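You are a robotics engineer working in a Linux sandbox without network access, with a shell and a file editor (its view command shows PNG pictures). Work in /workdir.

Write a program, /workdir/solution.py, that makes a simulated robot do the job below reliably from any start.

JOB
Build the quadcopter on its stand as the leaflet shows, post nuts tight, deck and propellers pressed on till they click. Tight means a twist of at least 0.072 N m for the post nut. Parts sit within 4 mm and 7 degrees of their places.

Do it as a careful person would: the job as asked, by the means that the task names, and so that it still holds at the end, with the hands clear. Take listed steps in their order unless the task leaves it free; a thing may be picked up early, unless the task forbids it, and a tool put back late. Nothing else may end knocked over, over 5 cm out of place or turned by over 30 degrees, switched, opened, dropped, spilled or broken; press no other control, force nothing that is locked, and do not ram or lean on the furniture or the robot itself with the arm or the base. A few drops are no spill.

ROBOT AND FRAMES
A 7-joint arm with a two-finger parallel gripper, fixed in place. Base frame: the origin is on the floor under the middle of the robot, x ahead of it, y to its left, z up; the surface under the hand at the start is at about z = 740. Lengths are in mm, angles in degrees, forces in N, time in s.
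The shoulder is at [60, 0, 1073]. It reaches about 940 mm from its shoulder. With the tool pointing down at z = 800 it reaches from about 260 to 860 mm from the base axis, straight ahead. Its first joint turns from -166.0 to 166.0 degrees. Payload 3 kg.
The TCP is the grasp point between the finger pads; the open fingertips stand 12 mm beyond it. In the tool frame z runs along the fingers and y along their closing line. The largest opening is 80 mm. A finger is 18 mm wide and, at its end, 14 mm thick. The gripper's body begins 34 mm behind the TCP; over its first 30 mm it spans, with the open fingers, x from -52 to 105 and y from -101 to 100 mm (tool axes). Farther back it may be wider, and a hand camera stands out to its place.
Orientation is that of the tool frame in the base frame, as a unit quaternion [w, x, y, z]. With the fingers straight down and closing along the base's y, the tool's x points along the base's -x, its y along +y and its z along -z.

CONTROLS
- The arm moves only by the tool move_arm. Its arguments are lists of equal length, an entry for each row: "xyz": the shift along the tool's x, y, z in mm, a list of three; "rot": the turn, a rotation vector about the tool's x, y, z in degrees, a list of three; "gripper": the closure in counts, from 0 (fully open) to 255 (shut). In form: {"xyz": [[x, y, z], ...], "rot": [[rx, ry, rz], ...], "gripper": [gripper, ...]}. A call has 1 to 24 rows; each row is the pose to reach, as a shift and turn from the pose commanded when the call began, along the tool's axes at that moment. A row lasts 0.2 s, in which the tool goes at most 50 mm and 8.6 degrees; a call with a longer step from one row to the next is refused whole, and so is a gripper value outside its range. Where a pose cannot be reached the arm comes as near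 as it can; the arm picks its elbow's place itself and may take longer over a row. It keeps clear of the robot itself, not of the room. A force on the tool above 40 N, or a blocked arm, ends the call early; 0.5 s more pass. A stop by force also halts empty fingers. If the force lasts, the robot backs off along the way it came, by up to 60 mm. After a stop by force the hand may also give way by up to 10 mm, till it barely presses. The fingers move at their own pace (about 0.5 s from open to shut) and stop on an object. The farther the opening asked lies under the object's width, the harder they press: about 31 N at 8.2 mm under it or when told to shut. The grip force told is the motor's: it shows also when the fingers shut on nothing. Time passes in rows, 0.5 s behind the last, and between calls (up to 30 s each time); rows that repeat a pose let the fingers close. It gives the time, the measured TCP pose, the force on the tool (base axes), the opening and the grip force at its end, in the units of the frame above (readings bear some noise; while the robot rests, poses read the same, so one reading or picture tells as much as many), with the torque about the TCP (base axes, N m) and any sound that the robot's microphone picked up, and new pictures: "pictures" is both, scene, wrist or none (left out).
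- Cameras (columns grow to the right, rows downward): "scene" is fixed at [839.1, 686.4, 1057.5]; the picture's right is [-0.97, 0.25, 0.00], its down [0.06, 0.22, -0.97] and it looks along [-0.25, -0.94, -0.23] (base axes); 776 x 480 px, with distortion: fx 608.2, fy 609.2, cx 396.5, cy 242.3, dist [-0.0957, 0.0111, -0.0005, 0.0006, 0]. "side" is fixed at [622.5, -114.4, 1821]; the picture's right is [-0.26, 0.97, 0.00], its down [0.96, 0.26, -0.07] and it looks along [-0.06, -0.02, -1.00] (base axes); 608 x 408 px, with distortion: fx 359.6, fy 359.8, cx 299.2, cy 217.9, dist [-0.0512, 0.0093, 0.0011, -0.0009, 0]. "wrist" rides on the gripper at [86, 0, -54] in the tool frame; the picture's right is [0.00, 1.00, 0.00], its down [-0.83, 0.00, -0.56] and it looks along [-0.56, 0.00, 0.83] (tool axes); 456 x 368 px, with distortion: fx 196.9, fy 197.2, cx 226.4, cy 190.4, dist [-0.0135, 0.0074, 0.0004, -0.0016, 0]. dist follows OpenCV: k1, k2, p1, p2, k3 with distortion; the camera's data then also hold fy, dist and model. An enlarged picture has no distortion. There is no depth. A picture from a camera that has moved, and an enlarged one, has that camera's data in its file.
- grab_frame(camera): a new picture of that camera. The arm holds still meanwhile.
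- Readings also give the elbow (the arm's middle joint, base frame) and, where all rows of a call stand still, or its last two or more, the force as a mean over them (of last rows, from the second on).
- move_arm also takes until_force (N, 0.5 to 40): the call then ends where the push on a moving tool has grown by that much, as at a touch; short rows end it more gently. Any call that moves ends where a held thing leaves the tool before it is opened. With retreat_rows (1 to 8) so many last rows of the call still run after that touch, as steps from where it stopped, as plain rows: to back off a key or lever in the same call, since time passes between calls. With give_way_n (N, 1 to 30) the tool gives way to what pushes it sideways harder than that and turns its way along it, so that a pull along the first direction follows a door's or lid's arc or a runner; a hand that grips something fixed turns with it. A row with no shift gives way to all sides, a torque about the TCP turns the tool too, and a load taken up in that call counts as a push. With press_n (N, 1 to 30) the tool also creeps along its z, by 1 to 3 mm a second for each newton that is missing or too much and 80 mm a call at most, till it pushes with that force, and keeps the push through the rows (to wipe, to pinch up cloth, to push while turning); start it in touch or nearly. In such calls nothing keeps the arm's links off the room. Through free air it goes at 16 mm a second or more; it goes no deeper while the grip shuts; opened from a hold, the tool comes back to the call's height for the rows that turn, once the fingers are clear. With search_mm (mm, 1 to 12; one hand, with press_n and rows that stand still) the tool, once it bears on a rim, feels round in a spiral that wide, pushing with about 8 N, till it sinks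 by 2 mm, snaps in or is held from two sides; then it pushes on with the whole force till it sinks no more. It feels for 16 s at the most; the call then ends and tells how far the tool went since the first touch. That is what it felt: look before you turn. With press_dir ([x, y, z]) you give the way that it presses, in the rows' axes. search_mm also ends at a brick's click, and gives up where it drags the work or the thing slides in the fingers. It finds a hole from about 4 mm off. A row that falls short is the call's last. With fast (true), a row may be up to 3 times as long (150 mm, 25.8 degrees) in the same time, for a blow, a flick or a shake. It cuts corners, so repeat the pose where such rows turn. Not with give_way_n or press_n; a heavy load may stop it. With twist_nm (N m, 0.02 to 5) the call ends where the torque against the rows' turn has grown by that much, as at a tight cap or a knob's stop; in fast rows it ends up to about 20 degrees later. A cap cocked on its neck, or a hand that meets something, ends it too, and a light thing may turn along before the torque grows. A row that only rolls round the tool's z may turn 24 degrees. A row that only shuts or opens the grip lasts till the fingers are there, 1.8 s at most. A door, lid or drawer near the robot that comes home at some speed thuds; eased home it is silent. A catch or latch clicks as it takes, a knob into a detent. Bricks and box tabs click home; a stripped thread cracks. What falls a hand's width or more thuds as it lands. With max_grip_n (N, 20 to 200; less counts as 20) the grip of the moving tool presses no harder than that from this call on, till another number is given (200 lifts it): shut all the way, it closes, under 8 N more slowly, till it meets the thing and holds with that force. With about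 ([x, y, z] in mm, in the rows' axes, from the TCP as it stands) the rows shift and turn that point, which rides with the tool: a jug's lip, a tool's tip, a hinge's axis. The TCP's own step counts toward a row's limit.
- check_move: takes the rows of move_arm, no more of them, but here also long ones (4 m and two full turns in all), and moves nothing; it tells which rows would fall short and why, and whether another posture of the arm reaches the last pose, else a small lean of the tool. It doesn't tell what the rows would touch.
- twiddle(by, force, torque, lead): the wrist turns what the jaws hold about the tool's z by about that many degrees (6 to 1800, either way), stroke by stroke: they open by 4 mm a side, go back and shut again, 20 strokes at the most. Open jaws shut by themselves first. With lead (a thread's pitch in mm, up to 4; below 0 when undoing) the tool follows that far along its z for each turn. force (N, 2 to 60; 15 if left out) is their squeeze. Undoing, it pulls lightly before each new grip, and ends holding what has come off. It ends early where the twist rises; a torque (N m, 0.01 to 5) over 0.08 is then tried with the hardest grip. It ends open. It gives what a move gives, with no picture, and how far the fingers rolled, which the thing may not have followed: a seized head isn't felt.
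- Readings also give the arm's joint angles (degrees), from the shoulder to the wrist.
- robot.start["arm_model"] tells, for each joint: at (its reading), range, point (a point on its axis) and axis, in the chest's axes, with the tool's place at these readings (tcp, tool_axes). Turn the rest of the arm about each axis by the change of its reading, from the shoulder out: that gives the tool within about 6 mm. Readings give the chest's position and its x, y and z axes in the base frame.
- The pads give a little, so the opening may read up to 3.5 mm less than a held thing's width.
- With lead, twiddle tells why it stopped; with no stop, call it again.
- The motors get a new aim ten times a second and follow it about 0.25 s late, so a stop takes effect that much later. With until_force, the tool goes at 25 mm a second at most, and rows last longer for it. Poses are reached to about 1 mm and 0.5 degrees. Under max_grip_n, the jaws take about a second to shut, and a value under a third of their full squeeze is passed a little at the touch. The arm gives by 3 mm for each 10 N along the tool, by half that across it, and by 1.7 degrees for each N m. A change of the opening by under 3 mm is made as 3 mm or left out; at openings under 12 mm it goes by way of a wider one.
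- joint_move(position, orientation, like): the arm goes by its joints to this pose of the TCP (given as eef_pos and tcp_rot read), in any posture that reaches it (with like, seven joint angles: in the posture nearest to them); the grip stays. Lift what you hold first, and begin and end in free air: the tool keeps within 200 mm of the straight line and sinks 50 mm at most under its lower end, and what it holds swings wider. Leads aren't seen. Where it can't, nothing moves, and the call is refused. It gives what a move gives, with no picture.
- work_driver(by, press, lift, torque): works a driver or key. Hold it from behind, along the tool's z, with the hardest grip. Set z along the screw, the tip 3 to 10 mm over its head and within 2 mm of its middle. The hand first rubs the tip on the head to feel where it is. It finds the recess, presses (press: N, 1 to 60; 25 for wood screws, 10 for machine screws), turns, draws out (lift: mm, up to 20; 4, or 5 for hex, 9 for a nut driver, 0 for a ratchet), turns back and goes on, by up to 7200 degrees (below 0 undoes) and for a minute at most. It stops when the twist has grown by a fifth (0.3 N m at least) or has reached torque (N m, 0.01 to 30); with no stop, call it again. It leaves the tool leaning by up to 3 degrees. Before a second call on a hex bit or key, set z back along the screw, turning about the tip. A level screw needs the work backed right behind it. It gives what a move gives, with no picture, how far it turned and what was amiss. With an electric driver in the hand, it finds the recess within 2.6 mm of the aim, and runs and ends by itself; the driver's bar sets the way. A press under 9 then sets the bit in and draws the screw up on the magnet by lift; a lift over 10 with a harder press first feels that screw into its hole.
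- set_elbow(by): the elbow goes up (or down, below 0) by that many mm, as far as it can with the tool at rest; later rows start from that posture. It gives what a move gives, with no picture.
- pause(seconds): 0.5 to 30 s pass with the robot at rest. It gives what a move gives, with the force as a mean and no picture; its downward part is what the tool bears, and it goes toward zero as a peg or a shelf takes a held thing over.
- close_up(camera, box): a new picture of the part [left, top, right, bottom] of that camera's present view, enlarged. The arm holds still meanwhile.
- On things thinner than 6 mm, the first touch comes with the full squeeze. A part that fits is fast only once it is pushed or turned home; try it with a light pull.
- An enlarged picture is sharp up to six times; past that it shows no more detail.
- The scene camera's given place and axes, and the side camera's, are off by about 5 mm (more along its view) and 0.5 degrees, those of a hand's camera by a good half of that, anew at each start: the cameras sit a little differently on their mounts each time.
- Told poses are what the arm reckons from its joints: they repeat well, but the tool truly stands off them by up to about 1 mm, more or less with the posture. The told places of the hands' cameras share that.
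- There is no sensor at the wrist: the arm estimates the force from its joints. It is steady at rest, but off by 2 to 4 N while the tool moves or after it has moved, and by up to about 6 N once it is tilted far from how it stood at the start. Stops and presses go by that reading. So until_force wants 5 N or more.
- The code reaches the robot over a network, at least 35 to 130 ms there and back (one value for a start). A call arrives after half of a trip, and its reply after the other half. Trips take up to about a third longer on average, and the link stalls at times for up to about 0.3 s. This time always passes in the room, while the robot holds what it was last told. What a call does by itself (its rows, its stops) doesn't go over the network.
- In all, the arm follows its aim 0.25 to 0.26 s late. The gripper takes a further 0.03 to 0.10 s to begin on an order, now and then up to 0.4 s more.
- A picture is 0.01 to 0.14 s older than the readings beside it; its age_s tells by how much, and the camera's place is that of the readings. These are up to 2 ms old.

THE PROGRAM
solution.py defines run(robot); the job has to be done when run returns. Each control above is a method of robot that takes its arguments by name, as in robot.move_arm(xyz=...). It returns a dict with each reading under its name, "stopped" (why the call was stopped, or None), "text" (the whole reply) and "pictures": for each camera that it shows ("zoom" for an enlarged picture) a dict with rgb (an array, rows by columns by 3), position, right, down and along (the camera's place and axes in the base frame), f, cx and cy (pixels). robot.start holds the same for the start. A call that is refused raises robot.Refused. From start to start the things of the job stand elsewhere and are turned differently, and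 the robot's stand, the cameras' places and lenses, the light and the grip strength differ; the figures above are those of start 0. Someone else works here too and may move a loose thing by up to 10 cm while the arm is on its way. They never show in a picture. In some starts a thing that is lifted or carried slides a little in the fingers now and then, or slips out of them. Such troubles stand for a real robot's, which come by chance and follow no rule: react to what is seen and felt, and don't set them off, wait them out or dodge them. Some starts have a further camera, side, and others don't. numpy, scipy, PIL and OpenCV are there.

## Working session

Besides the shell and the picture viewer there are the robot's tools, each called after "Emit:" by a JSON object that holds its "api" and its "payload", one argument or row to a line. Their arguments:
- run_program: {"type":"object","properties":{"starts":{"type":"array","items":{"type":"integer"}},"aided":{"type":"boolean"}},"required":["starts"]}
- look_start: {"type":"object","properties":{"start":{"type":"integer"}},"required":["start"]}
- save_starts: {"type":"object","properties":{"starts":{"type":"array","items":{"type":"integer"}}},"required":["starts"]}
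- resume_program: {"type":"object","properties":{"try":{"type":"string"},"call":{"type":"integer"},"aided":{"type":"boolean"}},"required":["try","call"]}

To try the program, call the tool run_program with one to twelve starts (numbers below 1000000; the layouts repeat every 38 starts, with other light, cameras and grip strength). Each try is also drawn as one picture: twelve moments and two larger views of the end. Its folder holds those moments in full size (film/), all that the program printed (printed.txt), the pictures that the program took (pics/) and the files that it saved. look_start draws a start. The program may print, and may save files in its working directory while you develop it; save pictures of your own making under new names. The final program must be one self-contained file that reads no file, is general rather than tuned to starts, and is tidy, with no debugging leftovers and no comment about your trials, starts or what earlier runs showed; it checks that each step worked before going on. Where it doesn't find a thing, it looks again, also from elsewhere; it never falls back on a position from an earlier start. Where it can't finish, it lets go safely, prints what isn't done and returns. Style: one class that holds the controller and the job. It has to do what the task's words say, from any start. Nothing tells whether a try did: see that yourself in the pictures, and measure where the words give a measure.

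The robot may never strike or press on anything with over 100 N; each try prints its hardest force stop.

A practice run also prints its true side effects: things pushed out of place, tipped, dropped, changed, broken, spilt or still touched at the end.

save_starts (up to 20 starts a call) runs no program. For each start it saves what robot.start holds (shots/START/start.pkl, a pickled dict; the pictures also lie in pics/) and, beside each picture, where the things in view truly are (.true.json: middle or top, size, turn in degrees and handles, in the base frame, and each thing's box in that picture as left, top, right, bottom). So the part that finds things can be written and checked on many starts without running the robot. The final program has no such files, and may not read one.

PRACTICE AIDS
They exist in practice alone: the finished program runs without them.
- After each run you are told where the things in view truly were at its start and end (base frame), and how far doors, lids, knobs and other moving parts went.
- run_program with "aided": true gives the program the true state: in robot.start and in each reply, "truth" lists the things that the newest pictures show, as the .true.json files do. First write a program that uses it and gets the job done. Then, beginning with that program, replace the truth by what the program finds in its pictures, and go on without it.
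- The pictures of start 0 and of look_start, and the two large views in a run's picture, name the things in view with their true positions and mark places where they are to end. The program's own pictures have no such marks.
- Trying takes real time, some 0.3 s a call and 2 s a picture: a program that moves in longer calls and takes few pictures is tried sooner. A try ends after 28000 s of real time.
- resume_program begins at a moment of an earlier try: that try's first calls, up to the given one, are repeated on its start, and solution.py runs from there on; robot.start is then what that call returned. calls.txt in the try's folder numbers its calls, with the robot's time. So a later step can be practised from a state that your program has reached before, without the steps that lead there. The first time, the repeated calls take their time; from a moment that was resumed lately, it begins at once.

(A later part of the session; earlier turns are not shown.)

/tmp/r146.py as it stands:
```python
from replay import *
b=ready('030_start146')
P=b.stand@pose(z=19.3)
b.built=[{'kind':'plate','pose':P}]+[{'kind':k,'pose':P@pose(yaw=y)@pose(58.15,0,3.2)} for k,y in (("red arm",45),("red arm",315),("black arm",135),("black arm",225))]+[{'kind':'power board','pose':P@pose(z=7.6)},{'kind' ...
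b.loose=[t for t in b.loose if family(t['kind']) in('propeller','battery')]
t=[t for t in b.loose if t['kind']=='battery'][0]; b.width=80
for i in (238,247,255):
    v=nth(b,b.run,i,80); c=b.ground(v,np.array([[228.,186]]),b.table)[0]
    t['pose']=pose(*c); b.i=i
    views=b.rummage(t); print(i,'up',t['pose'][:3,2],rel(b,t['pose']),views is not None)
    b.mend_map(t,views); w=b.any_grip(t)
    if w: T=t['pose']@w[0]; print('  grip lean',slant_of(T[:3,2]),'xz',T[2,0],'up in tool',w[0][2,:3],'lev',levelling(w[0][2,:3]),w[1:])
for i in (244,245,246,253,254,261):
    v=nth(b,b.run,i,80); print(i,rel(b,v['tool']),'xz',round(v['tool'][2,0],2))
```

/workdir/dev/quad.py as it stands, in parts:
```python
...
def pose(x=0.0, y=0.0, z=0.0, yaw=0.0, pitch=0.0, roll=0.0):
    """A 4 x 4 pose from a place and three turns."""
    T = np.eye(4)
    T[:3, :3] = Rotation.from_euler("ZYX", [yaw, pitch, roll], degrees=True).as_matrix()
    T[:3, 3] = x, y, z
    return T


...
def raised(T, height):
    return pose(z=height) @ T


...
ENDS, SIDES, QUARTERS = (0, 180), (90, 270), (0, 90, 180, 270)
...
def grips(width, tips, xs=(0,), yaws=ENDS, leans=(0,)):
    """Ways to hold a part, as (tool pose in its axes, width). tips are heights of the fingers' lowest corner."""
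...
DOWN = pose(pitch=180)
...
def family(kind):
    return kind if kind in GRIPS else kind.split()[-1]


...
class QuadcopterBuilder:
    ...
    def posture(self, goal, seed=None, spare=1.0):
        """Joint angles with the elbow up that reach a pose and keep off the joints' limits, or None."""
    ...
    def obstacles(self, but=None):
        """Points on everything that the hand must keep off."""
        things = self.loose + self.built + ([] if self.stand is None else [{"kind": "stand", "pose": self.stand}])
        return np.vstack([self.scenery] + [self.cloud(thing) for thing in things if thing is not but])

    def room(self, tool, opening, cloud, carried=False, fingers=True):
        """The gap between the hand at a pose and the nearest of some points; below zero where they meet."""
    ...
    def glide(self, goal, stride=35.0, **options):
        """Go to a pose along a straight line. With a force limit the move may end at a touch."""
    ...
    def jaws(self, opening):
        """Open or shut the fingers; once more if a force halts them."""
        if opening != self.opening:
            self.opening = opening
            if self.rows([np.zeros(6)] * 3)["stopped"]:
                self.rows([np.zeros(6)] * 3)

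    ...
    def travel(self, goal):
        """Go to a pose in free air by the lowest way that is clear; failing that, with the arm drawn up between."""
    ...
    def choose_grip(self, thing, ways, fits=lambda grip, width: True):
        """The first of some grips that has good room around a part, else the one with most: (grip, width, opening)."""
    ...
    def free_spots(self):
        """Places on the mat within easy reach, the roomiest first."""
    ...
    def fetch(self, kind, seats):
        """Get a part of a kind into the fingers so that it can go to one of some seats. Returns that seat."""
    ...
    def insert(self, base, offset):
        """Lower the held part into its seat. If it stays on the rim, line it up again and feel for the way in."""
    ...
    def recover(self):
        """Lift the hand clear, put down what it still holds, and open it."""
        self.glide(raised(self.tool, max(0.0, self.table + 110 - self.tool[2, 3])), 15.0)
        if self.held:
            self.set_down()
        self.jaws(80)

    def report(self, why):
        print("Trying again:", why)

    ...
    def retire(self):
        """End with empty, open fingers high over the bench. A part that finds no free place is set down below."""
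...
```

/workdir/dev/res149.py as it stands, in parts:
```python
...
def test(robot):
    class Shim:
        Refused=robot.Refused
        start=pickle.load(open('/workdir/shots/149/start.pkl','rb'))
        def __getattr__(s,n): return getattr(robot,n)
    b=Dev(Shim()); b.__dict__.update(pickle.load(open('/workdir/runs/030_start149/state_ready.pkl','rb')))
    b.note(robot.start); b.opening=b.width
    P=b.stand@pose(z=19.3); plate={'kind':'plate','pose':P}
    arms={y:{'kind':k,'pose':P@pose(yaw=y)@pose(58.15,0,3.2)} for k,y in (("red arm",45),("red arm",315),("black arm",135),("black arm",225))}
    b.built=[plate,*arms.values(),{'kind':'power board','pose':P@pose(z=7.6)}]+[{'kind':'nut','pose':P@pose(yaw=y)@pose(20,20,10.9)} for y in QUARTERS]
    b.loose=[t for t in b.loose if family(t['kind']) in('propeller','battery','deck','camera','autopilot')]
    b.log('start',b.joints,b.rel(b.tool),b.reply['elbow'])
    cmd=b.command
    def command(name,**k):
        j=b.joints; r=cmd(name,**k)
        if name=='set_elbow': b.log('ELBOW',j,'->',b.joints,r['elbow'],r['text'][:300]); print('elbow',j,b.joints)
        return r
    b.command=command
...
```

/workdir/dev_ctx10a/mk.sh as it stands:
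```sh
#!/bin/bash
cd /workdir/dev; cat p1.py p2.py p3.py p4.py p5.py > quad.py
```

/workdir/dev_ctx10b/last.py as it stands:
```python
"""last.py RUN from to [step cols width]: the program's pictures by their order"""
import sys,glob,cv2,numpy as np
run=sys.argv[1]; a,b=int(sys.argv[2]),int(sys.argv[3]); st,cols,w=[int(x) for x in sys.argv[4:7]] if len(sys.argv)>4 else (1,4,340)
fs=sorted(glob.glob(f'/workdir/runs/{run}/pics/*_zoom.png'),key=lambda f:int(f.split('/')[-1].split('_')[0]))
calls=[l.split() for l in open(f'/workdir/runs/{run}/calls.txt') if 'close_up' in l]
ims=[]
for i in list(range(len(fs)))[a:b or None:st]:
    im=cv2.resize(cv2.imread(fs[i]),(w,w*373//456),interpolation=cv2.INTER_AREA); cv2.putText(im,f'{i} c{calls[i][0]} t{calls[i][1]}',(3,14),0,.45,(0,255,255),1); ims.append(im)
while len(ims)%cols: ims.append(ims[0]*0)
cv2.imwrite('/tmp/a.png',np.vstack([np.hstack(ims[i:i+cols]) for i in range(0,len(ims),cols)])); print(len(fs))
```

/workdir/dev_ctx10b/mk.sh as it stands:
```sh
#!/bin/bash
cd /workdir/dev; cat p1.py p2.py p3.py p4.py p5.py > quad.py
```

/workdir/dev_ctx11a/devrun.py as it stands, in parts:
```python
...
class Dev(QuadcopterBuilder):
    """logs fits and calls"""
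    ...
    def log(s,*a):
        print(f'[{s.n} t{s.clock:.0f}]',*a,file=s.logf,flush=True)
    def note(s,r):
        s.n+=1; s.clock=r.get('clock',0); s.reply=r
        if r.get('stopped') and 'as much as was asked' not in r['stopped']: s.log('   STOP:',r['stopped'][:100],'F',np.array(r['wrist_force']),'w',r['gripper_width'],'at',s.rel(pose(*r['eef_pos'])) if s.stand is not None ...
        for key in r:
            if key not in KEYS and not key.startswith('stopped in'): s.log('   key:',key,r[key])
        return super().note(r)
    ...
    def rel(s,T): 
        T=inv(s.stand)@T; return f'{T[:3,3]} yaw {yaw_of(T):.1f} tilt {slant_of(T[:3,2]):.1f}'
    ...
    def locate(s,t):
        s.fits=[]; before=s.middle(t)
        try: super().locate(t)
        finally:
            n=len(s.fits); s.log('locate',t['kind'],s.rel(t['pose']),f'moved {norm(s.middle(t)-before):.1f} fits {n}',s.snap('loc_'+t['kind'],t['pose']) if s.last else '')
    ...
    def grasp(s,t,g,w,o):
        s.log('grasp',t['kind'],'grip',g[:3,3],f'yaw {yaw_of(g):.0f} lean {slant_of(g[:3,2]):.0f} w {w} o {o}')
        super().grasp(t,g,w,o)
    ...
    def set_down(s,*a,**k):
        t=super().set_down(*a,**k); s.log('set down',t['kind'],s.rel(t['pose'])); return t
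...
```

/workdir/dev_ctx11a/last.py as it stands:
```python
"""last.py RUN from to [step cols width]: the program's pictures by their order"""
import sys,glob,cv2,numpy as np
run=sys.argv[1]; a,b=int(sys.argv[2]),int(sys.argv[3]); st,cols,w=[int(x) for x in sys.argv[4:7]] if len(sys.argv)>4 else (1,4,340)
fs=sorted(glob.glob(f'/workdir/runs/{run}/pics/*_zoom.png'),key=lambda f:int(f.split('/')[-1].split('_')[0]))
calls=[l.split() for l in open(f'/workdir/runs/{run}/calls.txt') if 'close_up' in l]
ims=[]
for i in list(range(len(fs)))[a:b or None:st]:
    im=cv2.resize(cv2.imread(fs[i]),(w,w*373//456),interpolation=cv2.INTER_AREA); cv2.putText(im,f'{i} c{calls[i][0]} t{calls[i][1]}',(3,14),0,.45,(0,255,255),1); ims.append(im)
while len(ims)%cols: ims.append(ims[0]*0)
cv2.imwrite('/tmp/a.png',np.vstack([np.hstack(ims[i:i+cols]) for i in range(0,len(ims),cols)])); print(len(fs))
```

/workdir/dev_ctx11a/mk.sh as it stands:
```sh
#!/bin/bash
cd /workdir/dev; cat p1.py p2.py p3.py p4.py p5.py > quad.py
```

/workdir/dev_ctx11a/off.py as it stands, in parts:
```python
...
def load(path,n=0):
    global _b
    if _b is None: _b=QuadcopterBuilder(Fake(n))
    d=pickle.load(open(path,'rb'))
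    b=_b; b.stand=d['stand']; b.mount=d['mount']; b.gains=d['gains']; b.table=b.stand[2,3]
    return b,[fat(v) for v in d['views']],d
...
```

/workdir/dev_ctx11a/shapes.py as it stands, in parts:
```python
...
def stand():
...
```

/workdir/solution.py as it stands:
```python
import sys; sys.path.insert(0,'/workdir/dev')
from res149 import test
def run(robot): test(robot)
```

```bash
cd /workdir; cp solution_029.py.bak solution.py; cut -c1-230 runs/033_start149/log.txt | grep -v -E "^\[[0-9]+ t[0-9]+\]   (held|base)" | head -150
```

```text
[1 t1514] start [117.5  60.  -76.5 133.5  75.   61.5 -22.3] [ 20.58 -19.24  96.16] yaw -166.1 tilt 1.0 [0.1, 287.9, 1213.9]
[3 t1517] == INSTALL camera
[4 t1520]    key: out of reach, approached as far as the arm can row 1
[4 t1520] ELBOW [118.7  59.1 -78.5 133.8  73.2  62.3 -21.5] -> [ 82.9  17.8 -41.3 139.1  24.7  30.3   7.2] [133.0, 148.0, 1355.0] clock: 1519.5
eef_pos: [437.3, 304.8, 849.9]
tcp_rot: [-0.007, -0.121, 0.993, 0.001]
wrist_force: [2.6, -0.2, -0.6]
torque: [0.1, 0.19, -0.03]
gripper_width: 79.7
grasp_force: 0.1
joint angles: [82.9, 17.8, -41.3, 139.1, 24.7, 30.3, 7.2]
elbow: [133.0, 148.0, 1355.0]
out of reach, approached as far 
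[13 t1530] locate camera [-188.97  162.41   -0.32] yaw -86.5 tilt 0.1 moved 9.6 fits 3 shown 0.97 o001
[13 t1530] grasp camera grip [-0.   0.  22.2] yaw -0 lean 0 w 19.1 o 29.100000000000136
[22 t1544]   descend left 0.34 err [-0.18 -0.16 -0.34  0.   -0.16  0.14] F [0.7 1.5 0. ]
[46 t1568]   descend left 1.22 err [ 0.47 -0.49 -1.23  0.07  0.03  0.01] F [ 1.  -0.8  6.4]
[46 t1568]   inserted [-0.49 -0.52  0.22 -0.07  0.03 -0.01]
[53 t1577] inspect camera True [ 1.12  0.58 -0.52 -0.12  0.1   0.18] shown 0.99 o009 
[53 t1577] SAVE 11 cpu 2
[53 t1577] == INSTALL autopilot
[59 t1584] locate autopilot [-51.38 265.5   10.05] yaw 88.6 tilt 0.1 moved 1.2 fits 3 shown 0.91 o010
[59 t1584] grasp autopilot grip [-8.   0.   9.5] yaw -0 lean 0 w 53.8 o 63.800000000000296
[68 t1597]   descend left 0.08 err [-0.14 -0.11 -0.08  0.41  0.08 -0.05] F [ 0.3 -0.7  0. ]
[86 t1621]   descend left 0.56 err [ 0.17 -0.34 -0.56  0.17  0.34  0.32] F [2.9 2.4 2.5]
[86 t1621]   inserted [-0.23 -0.41 -0.48 -0.17  0.34 -0.32]
[93 t1629] inspect autopilot True [ 0.64  0.19 -0.95 -0.14  0.05 -0.03] shown 0.94 o017 
[93 t1629] SAVE 12 cpu 4
[93 t1629] == INSTALL deck
[99 t1637] locate deck [-196.82  270.87    0.2 ] yaw 78.4 tilt 0.1 moved 2.5 fits 3 shown 0.92 o018
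[99 t1637] grasp deck grip [-0.   0.  17.2] yaw -0 lean 0 w 33.6 o 43.6
[108 t1652]   descend left -0.12 err [ 0.48  0.08  0.12  0.07 -0.09  0.14] F [ 1.9 -0.6 -0.7]
[123 t1668]   descend left 1.75 err [-0.66  0.31 -1.75 -0.22 -0.04  0.21] F [-0.1  0.2  6.8]
[123 t1668]   inserted [ 0.68  0.38  0.75  0.22 -0.04 -0.21]
[123 t1668]   push 25 {} from [ 0.68  0.38  0.75  0.22 -0.04 -0.21]
[124 t1671]    key: heard snap
[125 t1672]   pushed [ 0.82  0.25 -0.65  0.1  -0.16 -0.21] [-0.8 -0.5  9.3] clicked True
[132 t1680] inspect deck True [ 0.5   0.13  0.14  0.11 -1.44 -0.45] shown 0.75 o024 
[132 t1680] SAVE 13 cpu 6
[139 t1688] locate battery [-230.52  379.75   -1.33] yaw -93.5 tilt 0.1 moved 1.9 fits 3 shown 0.89 o025
[139 t1688] no tip
[139 t1688] == INSTALL battery
[139 t1688] SURVEY ('battery',)
[166 t1717]   surveyed 5
[174 t1729] locate battery [-230.69  379.58   -1.48] yaw -93.5 tilt 0.1 moved 1.5 fits 3 shown 0.95 o026
[174 t1729] grasp battery grip [-0.   0.  25.6] yaw -0 lean 0 w 26.2 o 36.20000000000027
[183 t1742]   descend left -0.02 err [ 0.05 -0.38  0.02 -0.08  0.08 -0.05] F [0.3 0.5 0.8]
[198 t1762]   descend left 0.45 err [-0.12  0.31 -0.44 -0.01  0.06 -0.23] F [0.8 0.  1.2]
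[198 t1762]   inserted [ 0.04  0.32 -0.56 -0.    0.06  0.23]
[205 t1769] inspect battery True [-0.21  0.06 -0.28  0.18  1.57 -0.07] shown 0.95 o032 
[205 t1769] SAVE 14 cpu 10
[205 t1769] == INSTALL white propeller
[211 t1780] locate orange propeller [121.06 146.94  -0.5 ] yaw 150.1 tilt 0.1 moved 0.7 fits 11 shown 0.83 o033
[211 t1780] grasp orange propeller grip [ 1.34  0.   19.94] yaw -0 lean 42 w 14 o 24.000000000000227
[221 t1793]   descend left 0.73 err [ 0.7  -0.06 -0.35  0.12  0.04 -0.13] F [ 1.5 -2.5  1.1]
[234 t1812]   descend left 0.16 err [ 0.69 -0.48  0.4   0.27 -0.22  0.22] F [0.  0.4 0.1]
[236 t1815] set down orange propeller [ 160. -180.   -0.] yaw 90.5 tilt 0.1
[245 t1827] locate white propeller [-106.64  277.71   -0.27] yaw -88.8 tilt 0.1 moved 0.8 fits 3 shown 0.96 o036
[245 t1827] grasp white propeller grip [-0.  0. 14.] yaw -0 lean 0 w 14 o 24
[254 t1840]   descend left -0.16 err [ 0.56 -0.35  0.16  0.16  0.   -0.13] F [ 0.5 -1.4  1.4]
[271 t1858]   descend left 9.04 err [-0.34 -0.28 -9.04  0.01 -0.14 -0.05] F [-0.2 -0.2 -1.1]
[286 t1872]   descend left 3.32 err [-0.47 -0.48 -3.32  0.   -0.02  0.03] F [-0.8 -2.9  5.5]
[286 t1872]   inserted [ 0.47 -0.47  2.32 -0.   -0.02 -0.03]
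[288 t1875]   press_on 25
[296 t1884]   descend left 4.51 err [ 0.17  0.25 -4.51 -0.27 -0.24 -0.05] F [0.  0.7 0. ]
[296 t1884]   push 25 {} from 
[297 t1886]    key: heard snap
[298 t1887]   pushed  [-2.3 -0.6  8.3] clicked True
[300 t1889]   press_on done True
[305 t1894] inspect white propeller True [ 0.16 -0.1   2.9   0.65  0.27 -0.1 ] shown 0.84 o047 
[305 t1894] SAVE 15 cpu 13
[305 t1894] TWIST 10 True
[312 t1904]   descend left 0.24 err [-0.71 -0.18 -0.24 -0.24  0.06 -0.12] F [-0.4  0.4 -1.3]
[313 t1905]   w 13.0 [-0.03, -0.05, -0.03] [-0.2  0.4 -1.4]
[314 t1906]    STOP: stopped in row 2: the torque grew by the amount asked; the commanded pose is now the measured one F [ 0.3  0.7 -1.1] w 13.0 at [78.78 79.25 63.21] yaw -180.0 tilt 0.1
[314 t1906]   turn [78.78 79.25 63.21] yaw -136.4 tilt 0.8 [-0.15, 0.04, -0.1] stopped in row 2: the torque grew by the amount asked; the commanded pose is now the measured one None
[321 t1914] inspect white propeller True [ 0.41 -0.28  0.93  0.03 -0.37  0.02] shown 0.92 o048 
[321 t1914] TWIST -10 True
[327 t1921]   descend left 0.1 err [ 1.02  0.07 -0.11 -0.2  -0.28  0.37] F [ 1.7 -0.2 -0.9]
[328 t1923]   w 13.1 [0.12, 0.24, -0.11] [ 1.9 -0.3 -0.8]
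[329 t1924]    STOP: stopped in row 2: the torque grew by the amount asked; the commanded pose is now the measured one F [ 1.9  0.3 -0.7] w 13.1 at [80.09 80.44 61.11] yaw -180.0 tilt 0.1
[329 t1924]   turn [80.09 80.44 61.11] yaw -134.2 tilt 0.7 [-0.04, 0.11, -0.12] stopped in row 2: the torque grew by the amount asked; the commanded pose is now the measured one None
[336 t1931] inspect white propeller True [ 0.23 -0.01  1.67  0.32 -0.12 -0.01] shown 0.93 o049 
[336 t1931] == INSTALL white propeller
[342 t1942] locate white propeller [138.07 316.82  -0.28] yaw -108.2 tilt 0.1 moved 1.7 fits 3 shown 0.91 o050
[342 t1942] grasp white propeller grip [-1.79  0.   16.89] yaw -0 lean 30 w 14 o 24.000000000000114
[351 t1956]   descend left -0.48 err [ 0.12 -0.09  0.63  0.07  0.2  -0.11] F [ 0.1 -0.5 -0.5]
[376 t1984]   descend left 3.81 err [ 1.51 -0.03 -3.53 -0.04  0.08  0.25] F [2.6 0.4 1.2]
[376 t1984]   inserted [ 0.43 -0.08  2.81 -0.09  0.08 -0.23]
[378 t1986]   press_on 25
[384 t1995]   descend left 4.14 err [-0.04 -0.1  -4.14  0.    0.    0.06] F [ 0.1 -0.4  0.8]
[384 t1995]   push 25 {} from 
[385 t1998]    key: heard snap
[386 t1998]   pushed  [-4.7 -4.2 12.6] clicked True
[388 t2001]   press_on done True
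[393 t2006] inspect white propeller True [ 0.45 -0.12  2.09 -0.15  0.14 -0.3 ] shown 0.90 o058 
[393 t2006] SAVE 16 cpu 15
[393 t2006] == INSTALL orange propeller
[399 t2014] locate orange propeller [ 40.16 291.62  -0.2 ] yaw 84.2 tilt 0.1 moved 0.4 fits 3 shown 0.95 o059
[399 t2014] grasp orange propeller grip [-0.  0. 14.] yaw -0 lean 0 w 14 o 24.000000000000114
[408 t2025]   descend left -0.46 err [ 0.38 -0.22  0.46  0.01  0.16  0.01] F [ 0.8  0.2 -1. ]
[422 t2045]   descend left 3.89 err [ 0.39 -0.9  -3.89 -0.15 -0.05  0.16] F [ 1.3 -1.   0.9]
[422 t2045]   inserted [-0.37 -0.85  2.89  0.15 -0.05 -0.16]
[424 t2047]   press_on 25
[432 t2057]   descend left 3.65 err [-0.28 -0.08 -3.65  0.04  0.11 -0.03] F [-0.5  0.4  1.9]
[432 t2057]   push 25 {} from 
[433 t2059]    key: heard snap
[434 t2060]   pushed  [-3.8 -1.3 11. ] clicked True
[436 t2063]   press_on done True
[441 t2068] inspect orange propeller True [-0.38 -0.15  1.41 -0.07 -0.15  0.21] shown 0.90 o065 
[441 t2068] SAVE 17 cpu 17
[441 t2068] TWIST 10 True
[449 t2079]   descend left -0.57 err [ 0.11  0.02  0.57  0.24 -0.11 -0.28] F [1.5 0.7 0.4]
[450 t2080]   w 13.0 [-0.1, 0.13, -0.15] [1.7 0.8 0.8]
[451 t2081]    STOP: stopped in row 2: the torque grew by the amount asked; the commanded pose is now the measured one F [ 1.6  0.4 -0.3] w 13.0 at [-80.71  79.75  61.23] yaw -180.0 tilt 0.1
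[451 t2081]   turn [-80.71  79.75  61.23] yaw -46.0 tilt 0.2 [0.04, 0.13, -0.22] stopped in row 2: the torque grew by the amount asked; the commanded pose is now the measured one None
[458 t2090] inspect orange propeller True [-0.24  0.45  1.25 -0.21 -0.18 -0.11] shown 0.94 o066 
[458 t2090] TWIST -10 True
[465 t2100]   descend left -0.1 err [ 0.1  -0.62  0.1   0.05 -0.19 -0.09] F [ 1.5 -0.7 -0.9]
[466 t2101]   w 13.1 [-0.01, 0.11, -0.16] [ 1.3 -0.8 -0.7]
[467 t2102]   turn [-80.81  79.55  61.13] yaw -43.5 tilt 0.5 [0.01, 0.06, -0.19] None None
[468 t2103]    STOP: stopped in row 2: the torque grew by the amount asked; the commanded pose is now the measured one F [ 1.2 -1.  -0.8] w 13.1 at [-80.71  79.45  61.13] yaw -180.0 tilt 0.1
[468 t2103]   turn [-80.71  79.45  61.13] yaw -42.2 tilt 0.5 [0.05, 0.12, -0.02] stopped in row 2: the torque grew by the amount asked; the commanded pose is now the measured one None
[475 t2111] inspect orange propeller True [-0.23  0.46  1.48 -0.08 -0.19  0.11] shown 0.91 o067 
[475 t2111] == INSTALL orange propeller
[481 t2119] locate orange propeller [ 160.49 -179.98    0.33] yaw 90.5 tilt 0.1 moved 0.6 fits 3 shown 0.96 o068
[481 t2119] grasp orange propeller grip [ 0. -0. 14.] yaw 180 lean 0 w 14 o 24.000000000000114
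[490 t2132]   descend left 0.23 err [-0.39 -0.37 -0.23  0.16  0.32 -0.02] F [ 0.7  0.4 -0.5]
[504 t2148]   descend left 3.73 err [ 0.6  -1.27 -3.72  0.15  0.19  0.14] F [0.7 0.4 0. ]
[504 t2148]   inserted [ 0.62  1.31  2.73  0.15 -0.19 -0.14]
[506 t2151]   press_on 25
[514 t2159]   descend left 4.46 err [-0.3   0.23 -4.46 -0.06  0.15  0.  ] F [ 0.6 -0.6 -0.4]
[514 t2159]   push 25 {} from 
[515 t2162]    key: heard snap
[516 t2162]   pushed  [-1.4 -3.9 12.4] clicked True
[518 t2165]   press_on done True
[523 t2170] inspect orange propeller True [ 0.59  0.95  1.69 -1.2   0.03 -0.5 ] shown 0.94 o074 
[523 t2170] SAVE 18 cpu 18
[526 t2174] END
```

```bash
cd /workdir; dev/py dev/last.py 030_start146 236 264 1 7 228; dev/py /tmp/r146.py; grep -n "def rolled" -A22 dev/p1.py; grep -n "def levelling" -A8 dev/p1.py;  grep -n "def battery_shape" -A8 dev/p1.py
```

```text
352
238 up [-1.    0.03 -0.  ] [-110.38  177.25   11.79] yaw 83.8 tilt 89.9 True
  grip lean 0.2838392967812011 xz -0.003996945677109734 up in tool [ 1.  0. -0.] lev 35.0 (59.4, np.float64(69.40000000000009))
247 up [ 0.47 -0.88 -0.  ] [-157.24  311.25   11.26] yaw -123.5 tilt 89.5 True
  grip lean 30.26736308189007 xz 0.5040222880076759 up in tool [-0.87  0.   -0.5 ] lev -24.0 (59.4, np.float64(69.40000000000032))
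255 up [ 0.32 -0.95 -0.  ] [-104.35  199.19   11.48] yaw -146.6 tilt 89.7 True
  grip lean 45.05652883142335 xz 0.7078040267926391 up in tool [-0.71  0.   -0.71] lev -24.0 (59.4, np.float64(69.40000000000032))
244 [-94.43 176.42  65.53] yaw 178.0 tilt 14.9 xz 0.25
245 [-94.07 176.72  19.79] yaw 178.0 tilt 14.6 xz 0.25
246 [-165.82  326.61   67.9 ] yaw -64.0 tilt 34.8 xz 0.57
253 [-167.55  330.41   60.47] yaw 118.2 tilt 30.4 xz 0.5
254 [-167.26  330.18   14.17] yaw 118.3 tilt 30.5 xz 0.5
261 [-101.04  196.19  151.38] yaw 117.5 tilt 0.3 xz 0.0
400:def rolled(ways):
401-    """Upright grips turned all the way round their closing line, and drawn back by steps."""
402-    upright = [(grip, width) for grip, width in ways if slant_of(grip[:3, 2]) < 1]
403-    for back, turn, (grip, width) in itertools.product((0, 2, 4, 6, 8), range(0, 360, 15), upright):
404-        yield grip @ pose(z=5, pitch=turn) @ pose(z=-5 - back), width
405-
406-
407-def crosswise(ways):
408-    """Grips on a square, and the same ones on its other two sides."""
409-    return [(pose(yaw=turn) @ grip, width) for grip, width in ways for turn in (0, 90)]
73:def levelling(up):
74-    """The lean of the tool, as far as the table allows it, that brings a direction in its axes nearest to upright."""
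75-    return np.clip(np.degrees(np.arctan2(up[0], -up[2])), -24, 35)
76-
77-
78-def wrap(angle):
79-    return (angle + 180.0) % 360.0 - 180.0
80-
81-
204:def battery_shape():
205-    return rounded(29.7, 13.1, 0, 25.9, 2.5, "brass") + slab(25.9, 9.9, 25.9, 25.94, "label")
206-
207-
208-def propeller_shape(colour, hand):
209-    sections = [[(r, side * half, 6.1 + hand * side * half * twist + face) for side in (-1, 1) for face in (-0.4, 0.4)]
210-                for r, half, twist in [(6.5, 3.3, 0.45), (20, 6.1, 0.55), (35, 7.7, 0.42), (48, 6.9, 0.3),
211-                                       (57, 5.2, 0.22), (63.3, 1.8, 0.16)]]
212-    blade = [(np.array(a + b), colour) for a, b in zip(sections, sections[1:])]
```

View /tmp/a.png

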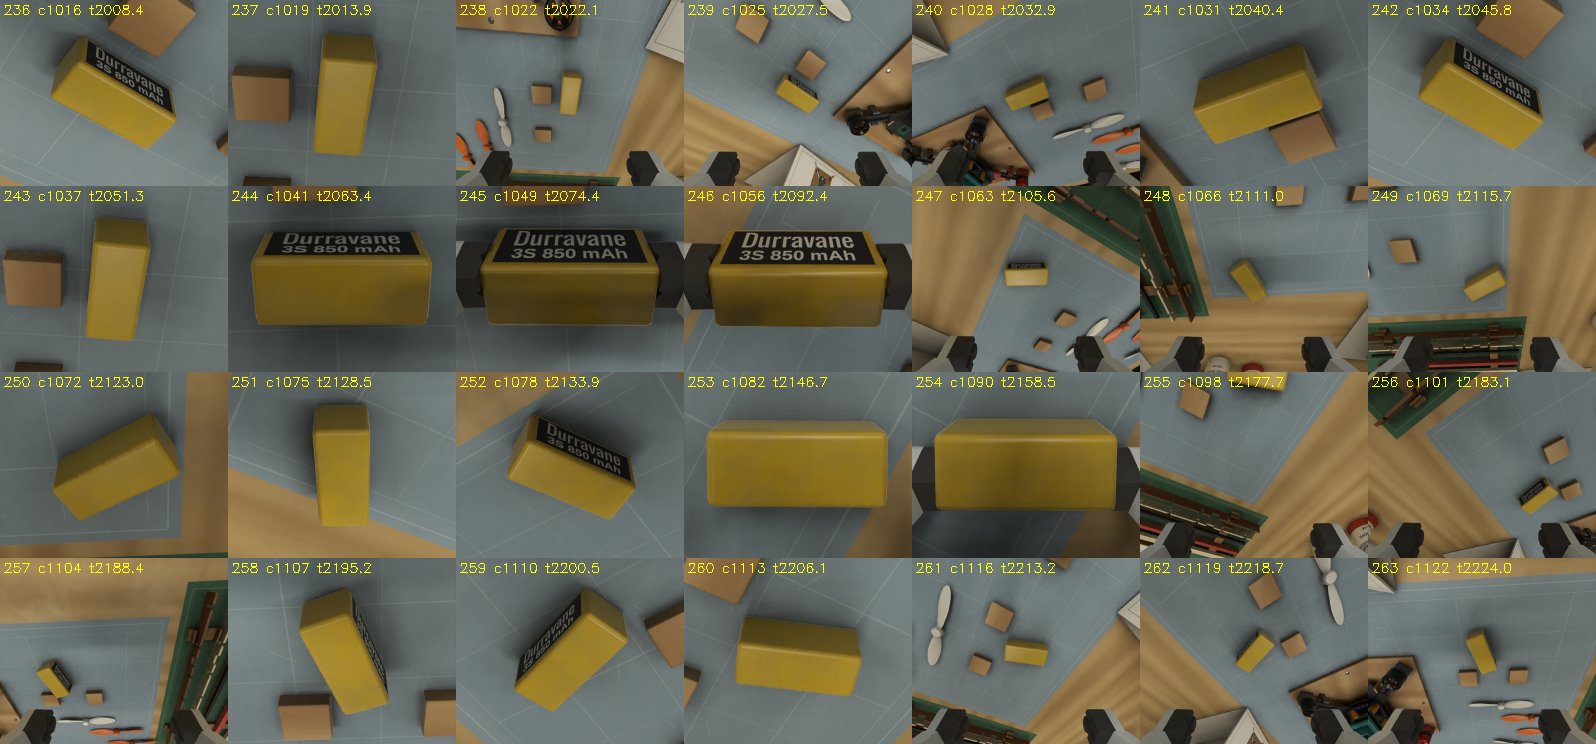

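```bash
cd /workdir; cat > dev/res149b.py <<'EOF'
from devrun import *
def test(robot):
    class Shim:
        Refused=robot.Refused
        start=pickle.load(open('/workdir/shots/149/start.pkl','rb'))
        def __getattr__(s,n): return getattr(robot,n)
    b=Dev(Shim()); b.__dict__.update(pickle.load(open('/workdir/runs/030_start149/state_ready.pkl','rb')))
    b.note(robot.start); b.opening=b.width
    P=b.stand@pose(z=19.3); plate={'kind':'plate','pose':P}
    arms={y:{'kind':k,'pose':P@pose(yaw=y)@pose(58.15,0,3.2)} for k,y in (("red arm",45),("red arm",315),("black arm",135),("black arm",225))}
    b.built=[plate,*arms.values(),{'kind':'power board','pose':P@pose(z=7.6)}]+[{'kind':'nut','pose':P@pose(yaw=y)@pose(20,20,10.9)} for y in QUARTERS]
    b.loose=[t for t in b.loose if family(t['kind']) in('propeller','battery','deck','camera','autopilot')]
    deck={'kind':'deck','pose':P@pose(z=34.7)}; seats=[(deck, pose(z=3.8, yaw=yaw)) for yaw in ENDS]
    try:
        b.recover()
        b.fetch('battery',seats)
        for rep,(lean,h) in enumerate(((58,35),(-50,75),(58,75))):
            t=b.set_down(lambda t: b.choose_grip(t,grips(59.4,(13.6,),yaws=SIDES))); b.locate(t)
            ways=grips(59.4,(13.6,),yaws=SIDES,leans=(0,) if lean>0 else (30,)) 
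            b.grasp(t,*b.choose_grip(t,ways)); lean=max(lean,-30)
            for spot,yaw in itertools.product(b.free_spots()[:8],range(0,360,30)):
                tool=pose(*spot[:2],b.table+90,yaw,lean)@DOWN
                if b.posture(tool) is not None and b.posture(raised(tool,-60)) is not None and b.room(raised(tool,-40),70,b.obstacles())>15: break
            b.travel(tool); b.glide(raised(tool,h-90)); b.command('pause',seconds=1); b.held=None; b.jaws(80); b.glide(raised(tool,20)); b.log('== TIPPED at',b.rel(tool))
            for attempt in range(6):
                try:
                    if attempt: b.recover()
                    b.fetch('battery',seats); b.log('== GOT IT'); break
                except Setback as why: b.report(why)
            else: break
    except Exception as e: b.log(traceback.format_exc()); print(repr(e),len(b.built))
    b.retire(); b.log('END')
EOF
cat > solution.py <<'EOF'
import sys; sys.path.insert(0,'/workdir/dev')
from res149b import test
def run(robot): test(robot)
EOF
```

```text
(no output)
```

Emit:
{"api": "resume_program", "payload": {
  "try": "030_start149",
  "call": 697
}}

```text
start 149: the program ran to its end; ended at 2214 s after 466 calls; force stops 0; side effects: none; picture: runs/034_start149/film.png
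truly, at the start (base frame, mm): frame plate middle [570.0, 438.0, 749.0], turned -122.0 degrees; red motor arm middle [297.0, 374.0, 755.0], turned -94.0 degrees; red motor arm middle [348.0, 498.0, 755.0], turned 144.0 degrees; black motor arm middle [496.0, 575.0, 755.0], turned 172.0 degrees; black motor arm middle [647.0, 598.0, 755.0], turned -133.0 degrees; power board middle [513.0, 100.0, 752.0], turned -90.0 degrees; autopilot board middle [509.0, 20.0, 753.0], turned -1.0 degrees; flight camera middle [646.0, 127.0, 751.0], turned -177.0 degrees; small battery middle [688.0, -95.0, 753.0], turned 176.0 degrees; post nut middle [568.0, 164.0, 747.0], turned -174.0 degrees; post nut middle [615.0, 209.0, 747.0], turned -141.0 degrees; post nut middle [521.0, 176.0, 749.0], turned -41.0 degrees; post nut middle [509.0, -73.0, 747.0], turned 120.0 degrees; battery deck middle [655.0, 14.0, 748.0], turned 168.0 degrees; orange propeller middle [337.0, 138.0, 747.0], turned 150.0 degrees; white propeller middle [320.0, -32.0, 747.0], turned -108.0 degrees
truly, at the end (base frame, mm): frame plate middle [459.0, 284.0, 770.0], turned -90.0 degrees; red motor arm middle [410.0, 236.0, 779.0], turned -135.0 degrees; red motor arm middle [410.0, 332.0, 779.0], turned 135.0 degrees; black motor arm middle [506.0, 332.0, 779.0], turned 45.0 degrees; black motor arm middle [507.0, 237.0, 779.0], turned -45.0 degrees; power board middle [459.0, 285.0, 771.0], turned -180.0 degrees; autopilot board middle [509.0, 20.0, 753.0], turned -1.0 degrees; flight camera middle [646.0, 127.0, 751.0], turned -177.0 degrees; small battery middle [458.0, 496.0, 753.0], turned 13.0 degrees; post nut middle [439.0, 304.0, 785.0], turned -91.0 degrees; post nut middle [479.0, 304.0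, 785.0], turned -124.0 degrees; post nut middle [439.0, 264.0, 785.0], turned 180.0 degrees; post nut middle [479.0, 264.0, 785.0], turned -126.0 degrees; battery deck middle [655.0, 14.0, 748.0], turned 168.0 degrees; orange propeller middle [337.0, 138.0, 747.0], turned 150.0 degrees; white propeller middle [320.0, -32.0, 747.0], turned -108.0 degrees
```

```bash
cd /workdir; cp solution_029.py.bak solution.py; cut -c1-200 runs/034_start149/log.txt | grep -v -E "^\[[0-9]+ t[0-9]+\]   (held|base)" | head -90
```

```text
[4 t1519]    key: out of reach, approached as far as the arm can row 1
[11 t1529] locate battery [-230.2   379.39   -0.68] yaw -93.4 tilt 0.1 moved 2.7 fits 11 shown 0.75 o001
[11 t1529] grasp battery grip [-0.   0.  25.6] yaw -0 lean 0 w 26.2 o 36.20000000000027
[20 t1544]   descend left 0.1 err [-0.53 -0.24 -0.1  -0.   -0.    0.14] F [1.5 0.  0.5]
[32 t1564]   descend left 0.17 err [ 0.37 -1.08 -0.17  0.08 -0.03  0.09] F [ 0.3  0.2 -0.1]
[34 t1566] set down battery [ -16. -196.    0.] yaw -93.1 tilt 0.1
[40 t1573] locate battery [ -16.95 -194.81    0.58] yaw 86.6 tilt 1.5 moved 1.5 fits 11 shown 0.85 o004
[40 t1573] grasp battery grip [-0.  -0.  25.6] yaw 90 lean 0 w 59.4 o 69.40000000000009
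[49 t1585]   descend left 0.21 err [ 0.57 -0.33 -0.22  0.13 -0.13  0.31] F [1.2 1.  0.7]
[60 t1599] == TIPPED at [ -16.16 -195.86   90.27] yaw -60.0 tilt 57.9
[60 t1599] SURVEY ('battery',)
[86 t1624]   surveyed 7
[104 t1656] locate battery [ -23.79 -181.36   12.78] yaw -116.6 tilt 89.8 moved 2.8 fits 70 shown 0.92 o006
[104 t1656] grasp battery grip [-0.   -3.54 22.54] yaw 90 lean 45 w 59.4 o 69.40000000000055
[115 t1677]   descend left -0.64 err [-0.46  0.77  0.44  0.09 -0.19  0.06] F [0.3 0.9 1.2]
[128 t1704]   descend left 0.57 err [-0.74 -0.89 -0.3  -0.32 -0.32  0.18] F [0.5 1.  0.4]
[130 t1706] set down battery [  48. -276.   -0.] yaw 165.1 tilt 0.1
[139 t1715] locate battery [  45.88 -281.13    1.82] yaw -15.0 tilt 3.9 moved 5.7 fits 12 shown 0.91 o009
[139 t1715] grasp battery grip [-0.   0.  25.6] yaw -0 lean 0 w 26.2 o 36.200000000000045
[148 t1729]   descend left -0.18 err [ 0.03  0.06  0.19  0.08 -0.19 -0.15] F [1.3 0.7 0.5]
[152 t1734] == GOT IT
[156 t1742]   descend left 0.26 err [ 0.15 -0.53 -0.26 -0.19 -0.12 -0.  ] F [0.2 1.  0.5]
[158 t1744] set down battery [  48. -276.   -0.] yaw -14.5 tilt 0.1
[164 t1750] locate battery [  48.12 -275.44    1.13] yaw 165.4 tilt 0.1 moved 1.3 fits 11 shown 0.74 o012
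[164 t1750] grasp battery grip [ 0.   -1.79 28.49] yaw 90 lean 30 w 59.4 o 69.40000000000015
[173 t1762]   descend left 0.09 err [-0.18  0.22 -0.21 -0.05 -0.16  0.03] F [ 1.4 -0.3 -0.2]
[184 t1776] == TIPPED at [  47.84 -275.86   90.51] yaw -150.0 tilt 30.0
[184 t1776] SURVEY ('battery',)
[212 t1808]   surveyed 7
[230 t1842] locate battery [  82.38 -256.51   13.48] yaw -29.3 tilt 89.4 moved 2.6 fits 70 shown 0.80 o014
[230 t1842] grasp battery grip [ 0.    3.54 22.54] yaw -90 lean 45 w 59.4 o 69.4000000000002
[241 t1864]   descend left 0.35 err [ 0.22  0.03 -0.27 -0.11  0.25  0.04] F [ 1.2  2.9 -0.6]
[255 t1892]   descend left 0.24 err [-0.28 -1.04 -0.14 -0.19 -0.01  0.25] F [-1.1  1.5  1.3]
[257 t1894] set down battery [ 144. -356.   -0.] yaw -20.7 tilt 0.1
[267 t1905] locate battery [ 141.97 -360.48    1.38] yaw 158.2 tilt 0.1 moved 5.1 fits 11 shown 0.83 o017
[267 t1905] grasp battery grip [-0.   0.  25.6] yaw -0 lean 0 w 26.2 o 36.20000000000027
[276 t1916]   descend left -0.07 err [ 0.34 -0.68  0.07 -0.11  0.02  0.13] F [ 0.4 -0.2 -0.9]
[280 t1921] == GOT IT
[285 t1930]   descend left 0.14 err [ 0.47 -0.16 -0.15 -0.36 -0.04 -0.1 ] F [1.4 1.2 0.8]
[287 t1932] set down battery [ 144. -356.   -0.] yaw 157.5 tilt 0.1
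[295 t1939] locate battery [ 145.6  -352.47    0.66] yaw -21.9 tilt 0.1 moved 3.9 fits 11 shown 0.84 o020
[295 t1939] grasp battery grip [-0.  -0.  25.6] yaw 90 lean 0 w 59.4 o 69.40000000000009
[304 t1955]   descend left -0.66 err [0.05 0.17 0.66 0.09 0.06 0.02] F [ 1.6  1.3 -1.2]
[316 t1973] == TIPPED at [ 143.84 -355.86   90.8 ] yaw -180.0 tilt 58.1
[316 t1973] SURVEY ('battery',)
[343 t2002]   surveyed 7
[361 t2036] locate battery [ 100.83 -328.87   26.51] yaw -77.1 tilt 0.3 moved 1.4 fits 70 shown 0.91 o022
[361 t2036] grasp battery grip [ 6.36 -0.   10.64] yaw 180 lean 45 w 26.2 o 36.20000000000016
[373 t2061]   descend left 0.32 err [ 0.34 -0.28 -0.12  0.29  0.27  0.05] F [-0.5 -0.6 -0.8]
[387 t2092]   descend left 0.2 err [ 0.78 -0.15 -0.57  0.27 -0.31 -0.06] F [ 2.4 -0.9 -0.3]
[389 t2094] set down battery [ 112. -212.   -0.] yaw -96.8 tilt 0.1
[407 t2126] locate battery [ 110.44 -225.72   30.35] yaw -97.1 tilt 89.9 moved 17.4 fits 70 shown 0.70 o025
[407 t2126] grasp battery grip [18.54  0.   20.54] yaw -0 lean 45 w 26.2 o 36.20000000000016
[420 t2149]   descend left -0.86 err [1.14 0.09 0.07 0.22 0.18 0.11] F [ 0.9  1.1 -0.8]
[437 t2173]   descend left 1.22 err [ 0.93 -1.08 -0.79  0.11 -0.23  0.13] F [0.8 1.2 5.7]
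[439 t2176] set down battery [   0. -212.    0.] yaw -77.2 tilt 0.1
[445 t2182] locate battery [  -0.09 -213.78    0.73] yaw -77.4 tilt 0.1 moved 1.9 fits 11 shown 0.83 o028
[445 t2182] grasp battery grip [-0.   0.  25.6] yaw -0 lean 0 w 26.2 o 36.200000000000045
[454 t2194]   descend left 0.3 err [-0.61 -0.16 -0.3   0.32  0.04 -0.44] F [ 0.9  1.3 -0.5]
[458 t2199] == GOT IT
[463 t2208]   descend left 0.36 err [-0.08 -0.55 -0.36 -0.14  0.06 -0.18] F [ 1.1  1.2 -1. ]
[465 t2211] set down battery [   0. -212.    0.] yaw -77.0 tilt 0.1
[467 t2214] END
```

```bash
cd /workdir; dev/mk.sh; awk 'length>120' dev/quad.py; python3 -m pyflakes dev/quad.py 2>&1 | head; cp dev/quad.py solution.py; cp solution.py solution_035.py.bak; mkdir -p dev_ctx12a; cp dev/p?.py dev_ctx12a/; diff solution_029.py.bak solution.py
```

```text
python3.13: No module named pyflakes
569a570
>         self.searched = []
724a726,729
>         # The elbow wanders off to the side while the wrist turns a nut.
>         if abs(self.joints[2]) > 30:
>             with contextlib.suppress(Refusal):
>                 self.command("set_elbow", by=300)
1092a1098,1102
>     def known(self, but=None):
>         """The things whose shapes and places are known."""
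>         things = self.loose + self.built + [self.leaflet, {"kind": "stand", "pose": self.stand}]
>         return [thing for thing in things if thing is not but]
> 
1128d1137
<         known = self.loose + self.built + [self.leaflet, {"kind": "stand", "pose": self.stand}]
1132c1141
<             bare |= grown(self.outline(view, known), 3)
---
>             bare |= grown(self.outline(view, self.known()), 3)
1303,1305c1312
<         aspects, fits = aspects_of(model), []
<         known = [other for other in self.loose + self.built + [self.leaflet, {"kind": "stand", "pose": self.stand}]
<                  if other is not thing]
---
>         aspects, known, fits = aspects_of(model), self.known(thing), []
1319a1327,1341
>     def suspect(self, kind, views):
>         """Note a part that shows nowhere upright as fallen: at the largest new patch of its colours."""
>         colours = [colour for colour in self.patterns[kind]["groups"] if colour not in ("steel", "label")]
>         layers = (self.evidence(view, colours, self.known())[..., :-2] for view in views)
>         samples = np.array([self.sample(view, layer.max(2) > 0.5, 8) for view, layer in zip(views, layers)])
>         shares = np.sum(samples > 0, axis=0) / (np.sum(samples >= 0, axis=0) + 1)
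>         bench = grown(self.regions["table"], -3) & ~grown(self.regions["green"], 3)
>         places = apply(self.stand, GRID)
>         for place in self.searched:
>             bench &= norm(places - place, axis=2) > 50
>         scores = cv2.GaussianBlur(shares ** 2 * bench * (0.15 + self.regions["mat"]), (0, 0), 2.5)
>         if scores.max() > 0.005:
>             self.searched.append(places.reshape(-1, 3)[scores.argmax()])
>             self.loose.append({"kind": kind, "pose": pose(*self.searched[-1]), "fallen": True})
> 
1667,1670c1689,1694
<         if not any(thing["kind"] in guises(kind) for thing in self.loose):
<             self.survey(guises(kind))
<         things = [thing for thing in self.loose if thing["kind"] in guises(kind)]
<         if not things:
---
>         stock = lambda: [thing for thing in self.loose if thing["kind"] in guises(kind)]
>         if not stock():
>             views = self.survey(guises(kind))
>             if not stock():
>                 self.suspect(kind, views)
>         if not stock():
1672c1696
<         thing = min(things, key=effort)
---
>         thing = min(stock(), key=effort)
1789c1813
<         """Look over the bench again for the loose parts of some kinds."""
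---
>         """Look over the bench again for the loose parts of some kinds. Returns the pictures."""
1792a1817
>         return near + wide
1873c1898
<         for attempt in range(8):
---
>         for attempt in range(12):
1877c1902
<                 if attempt in (3, 6):
---
>                 if attempt in (3, 6, 9):
```

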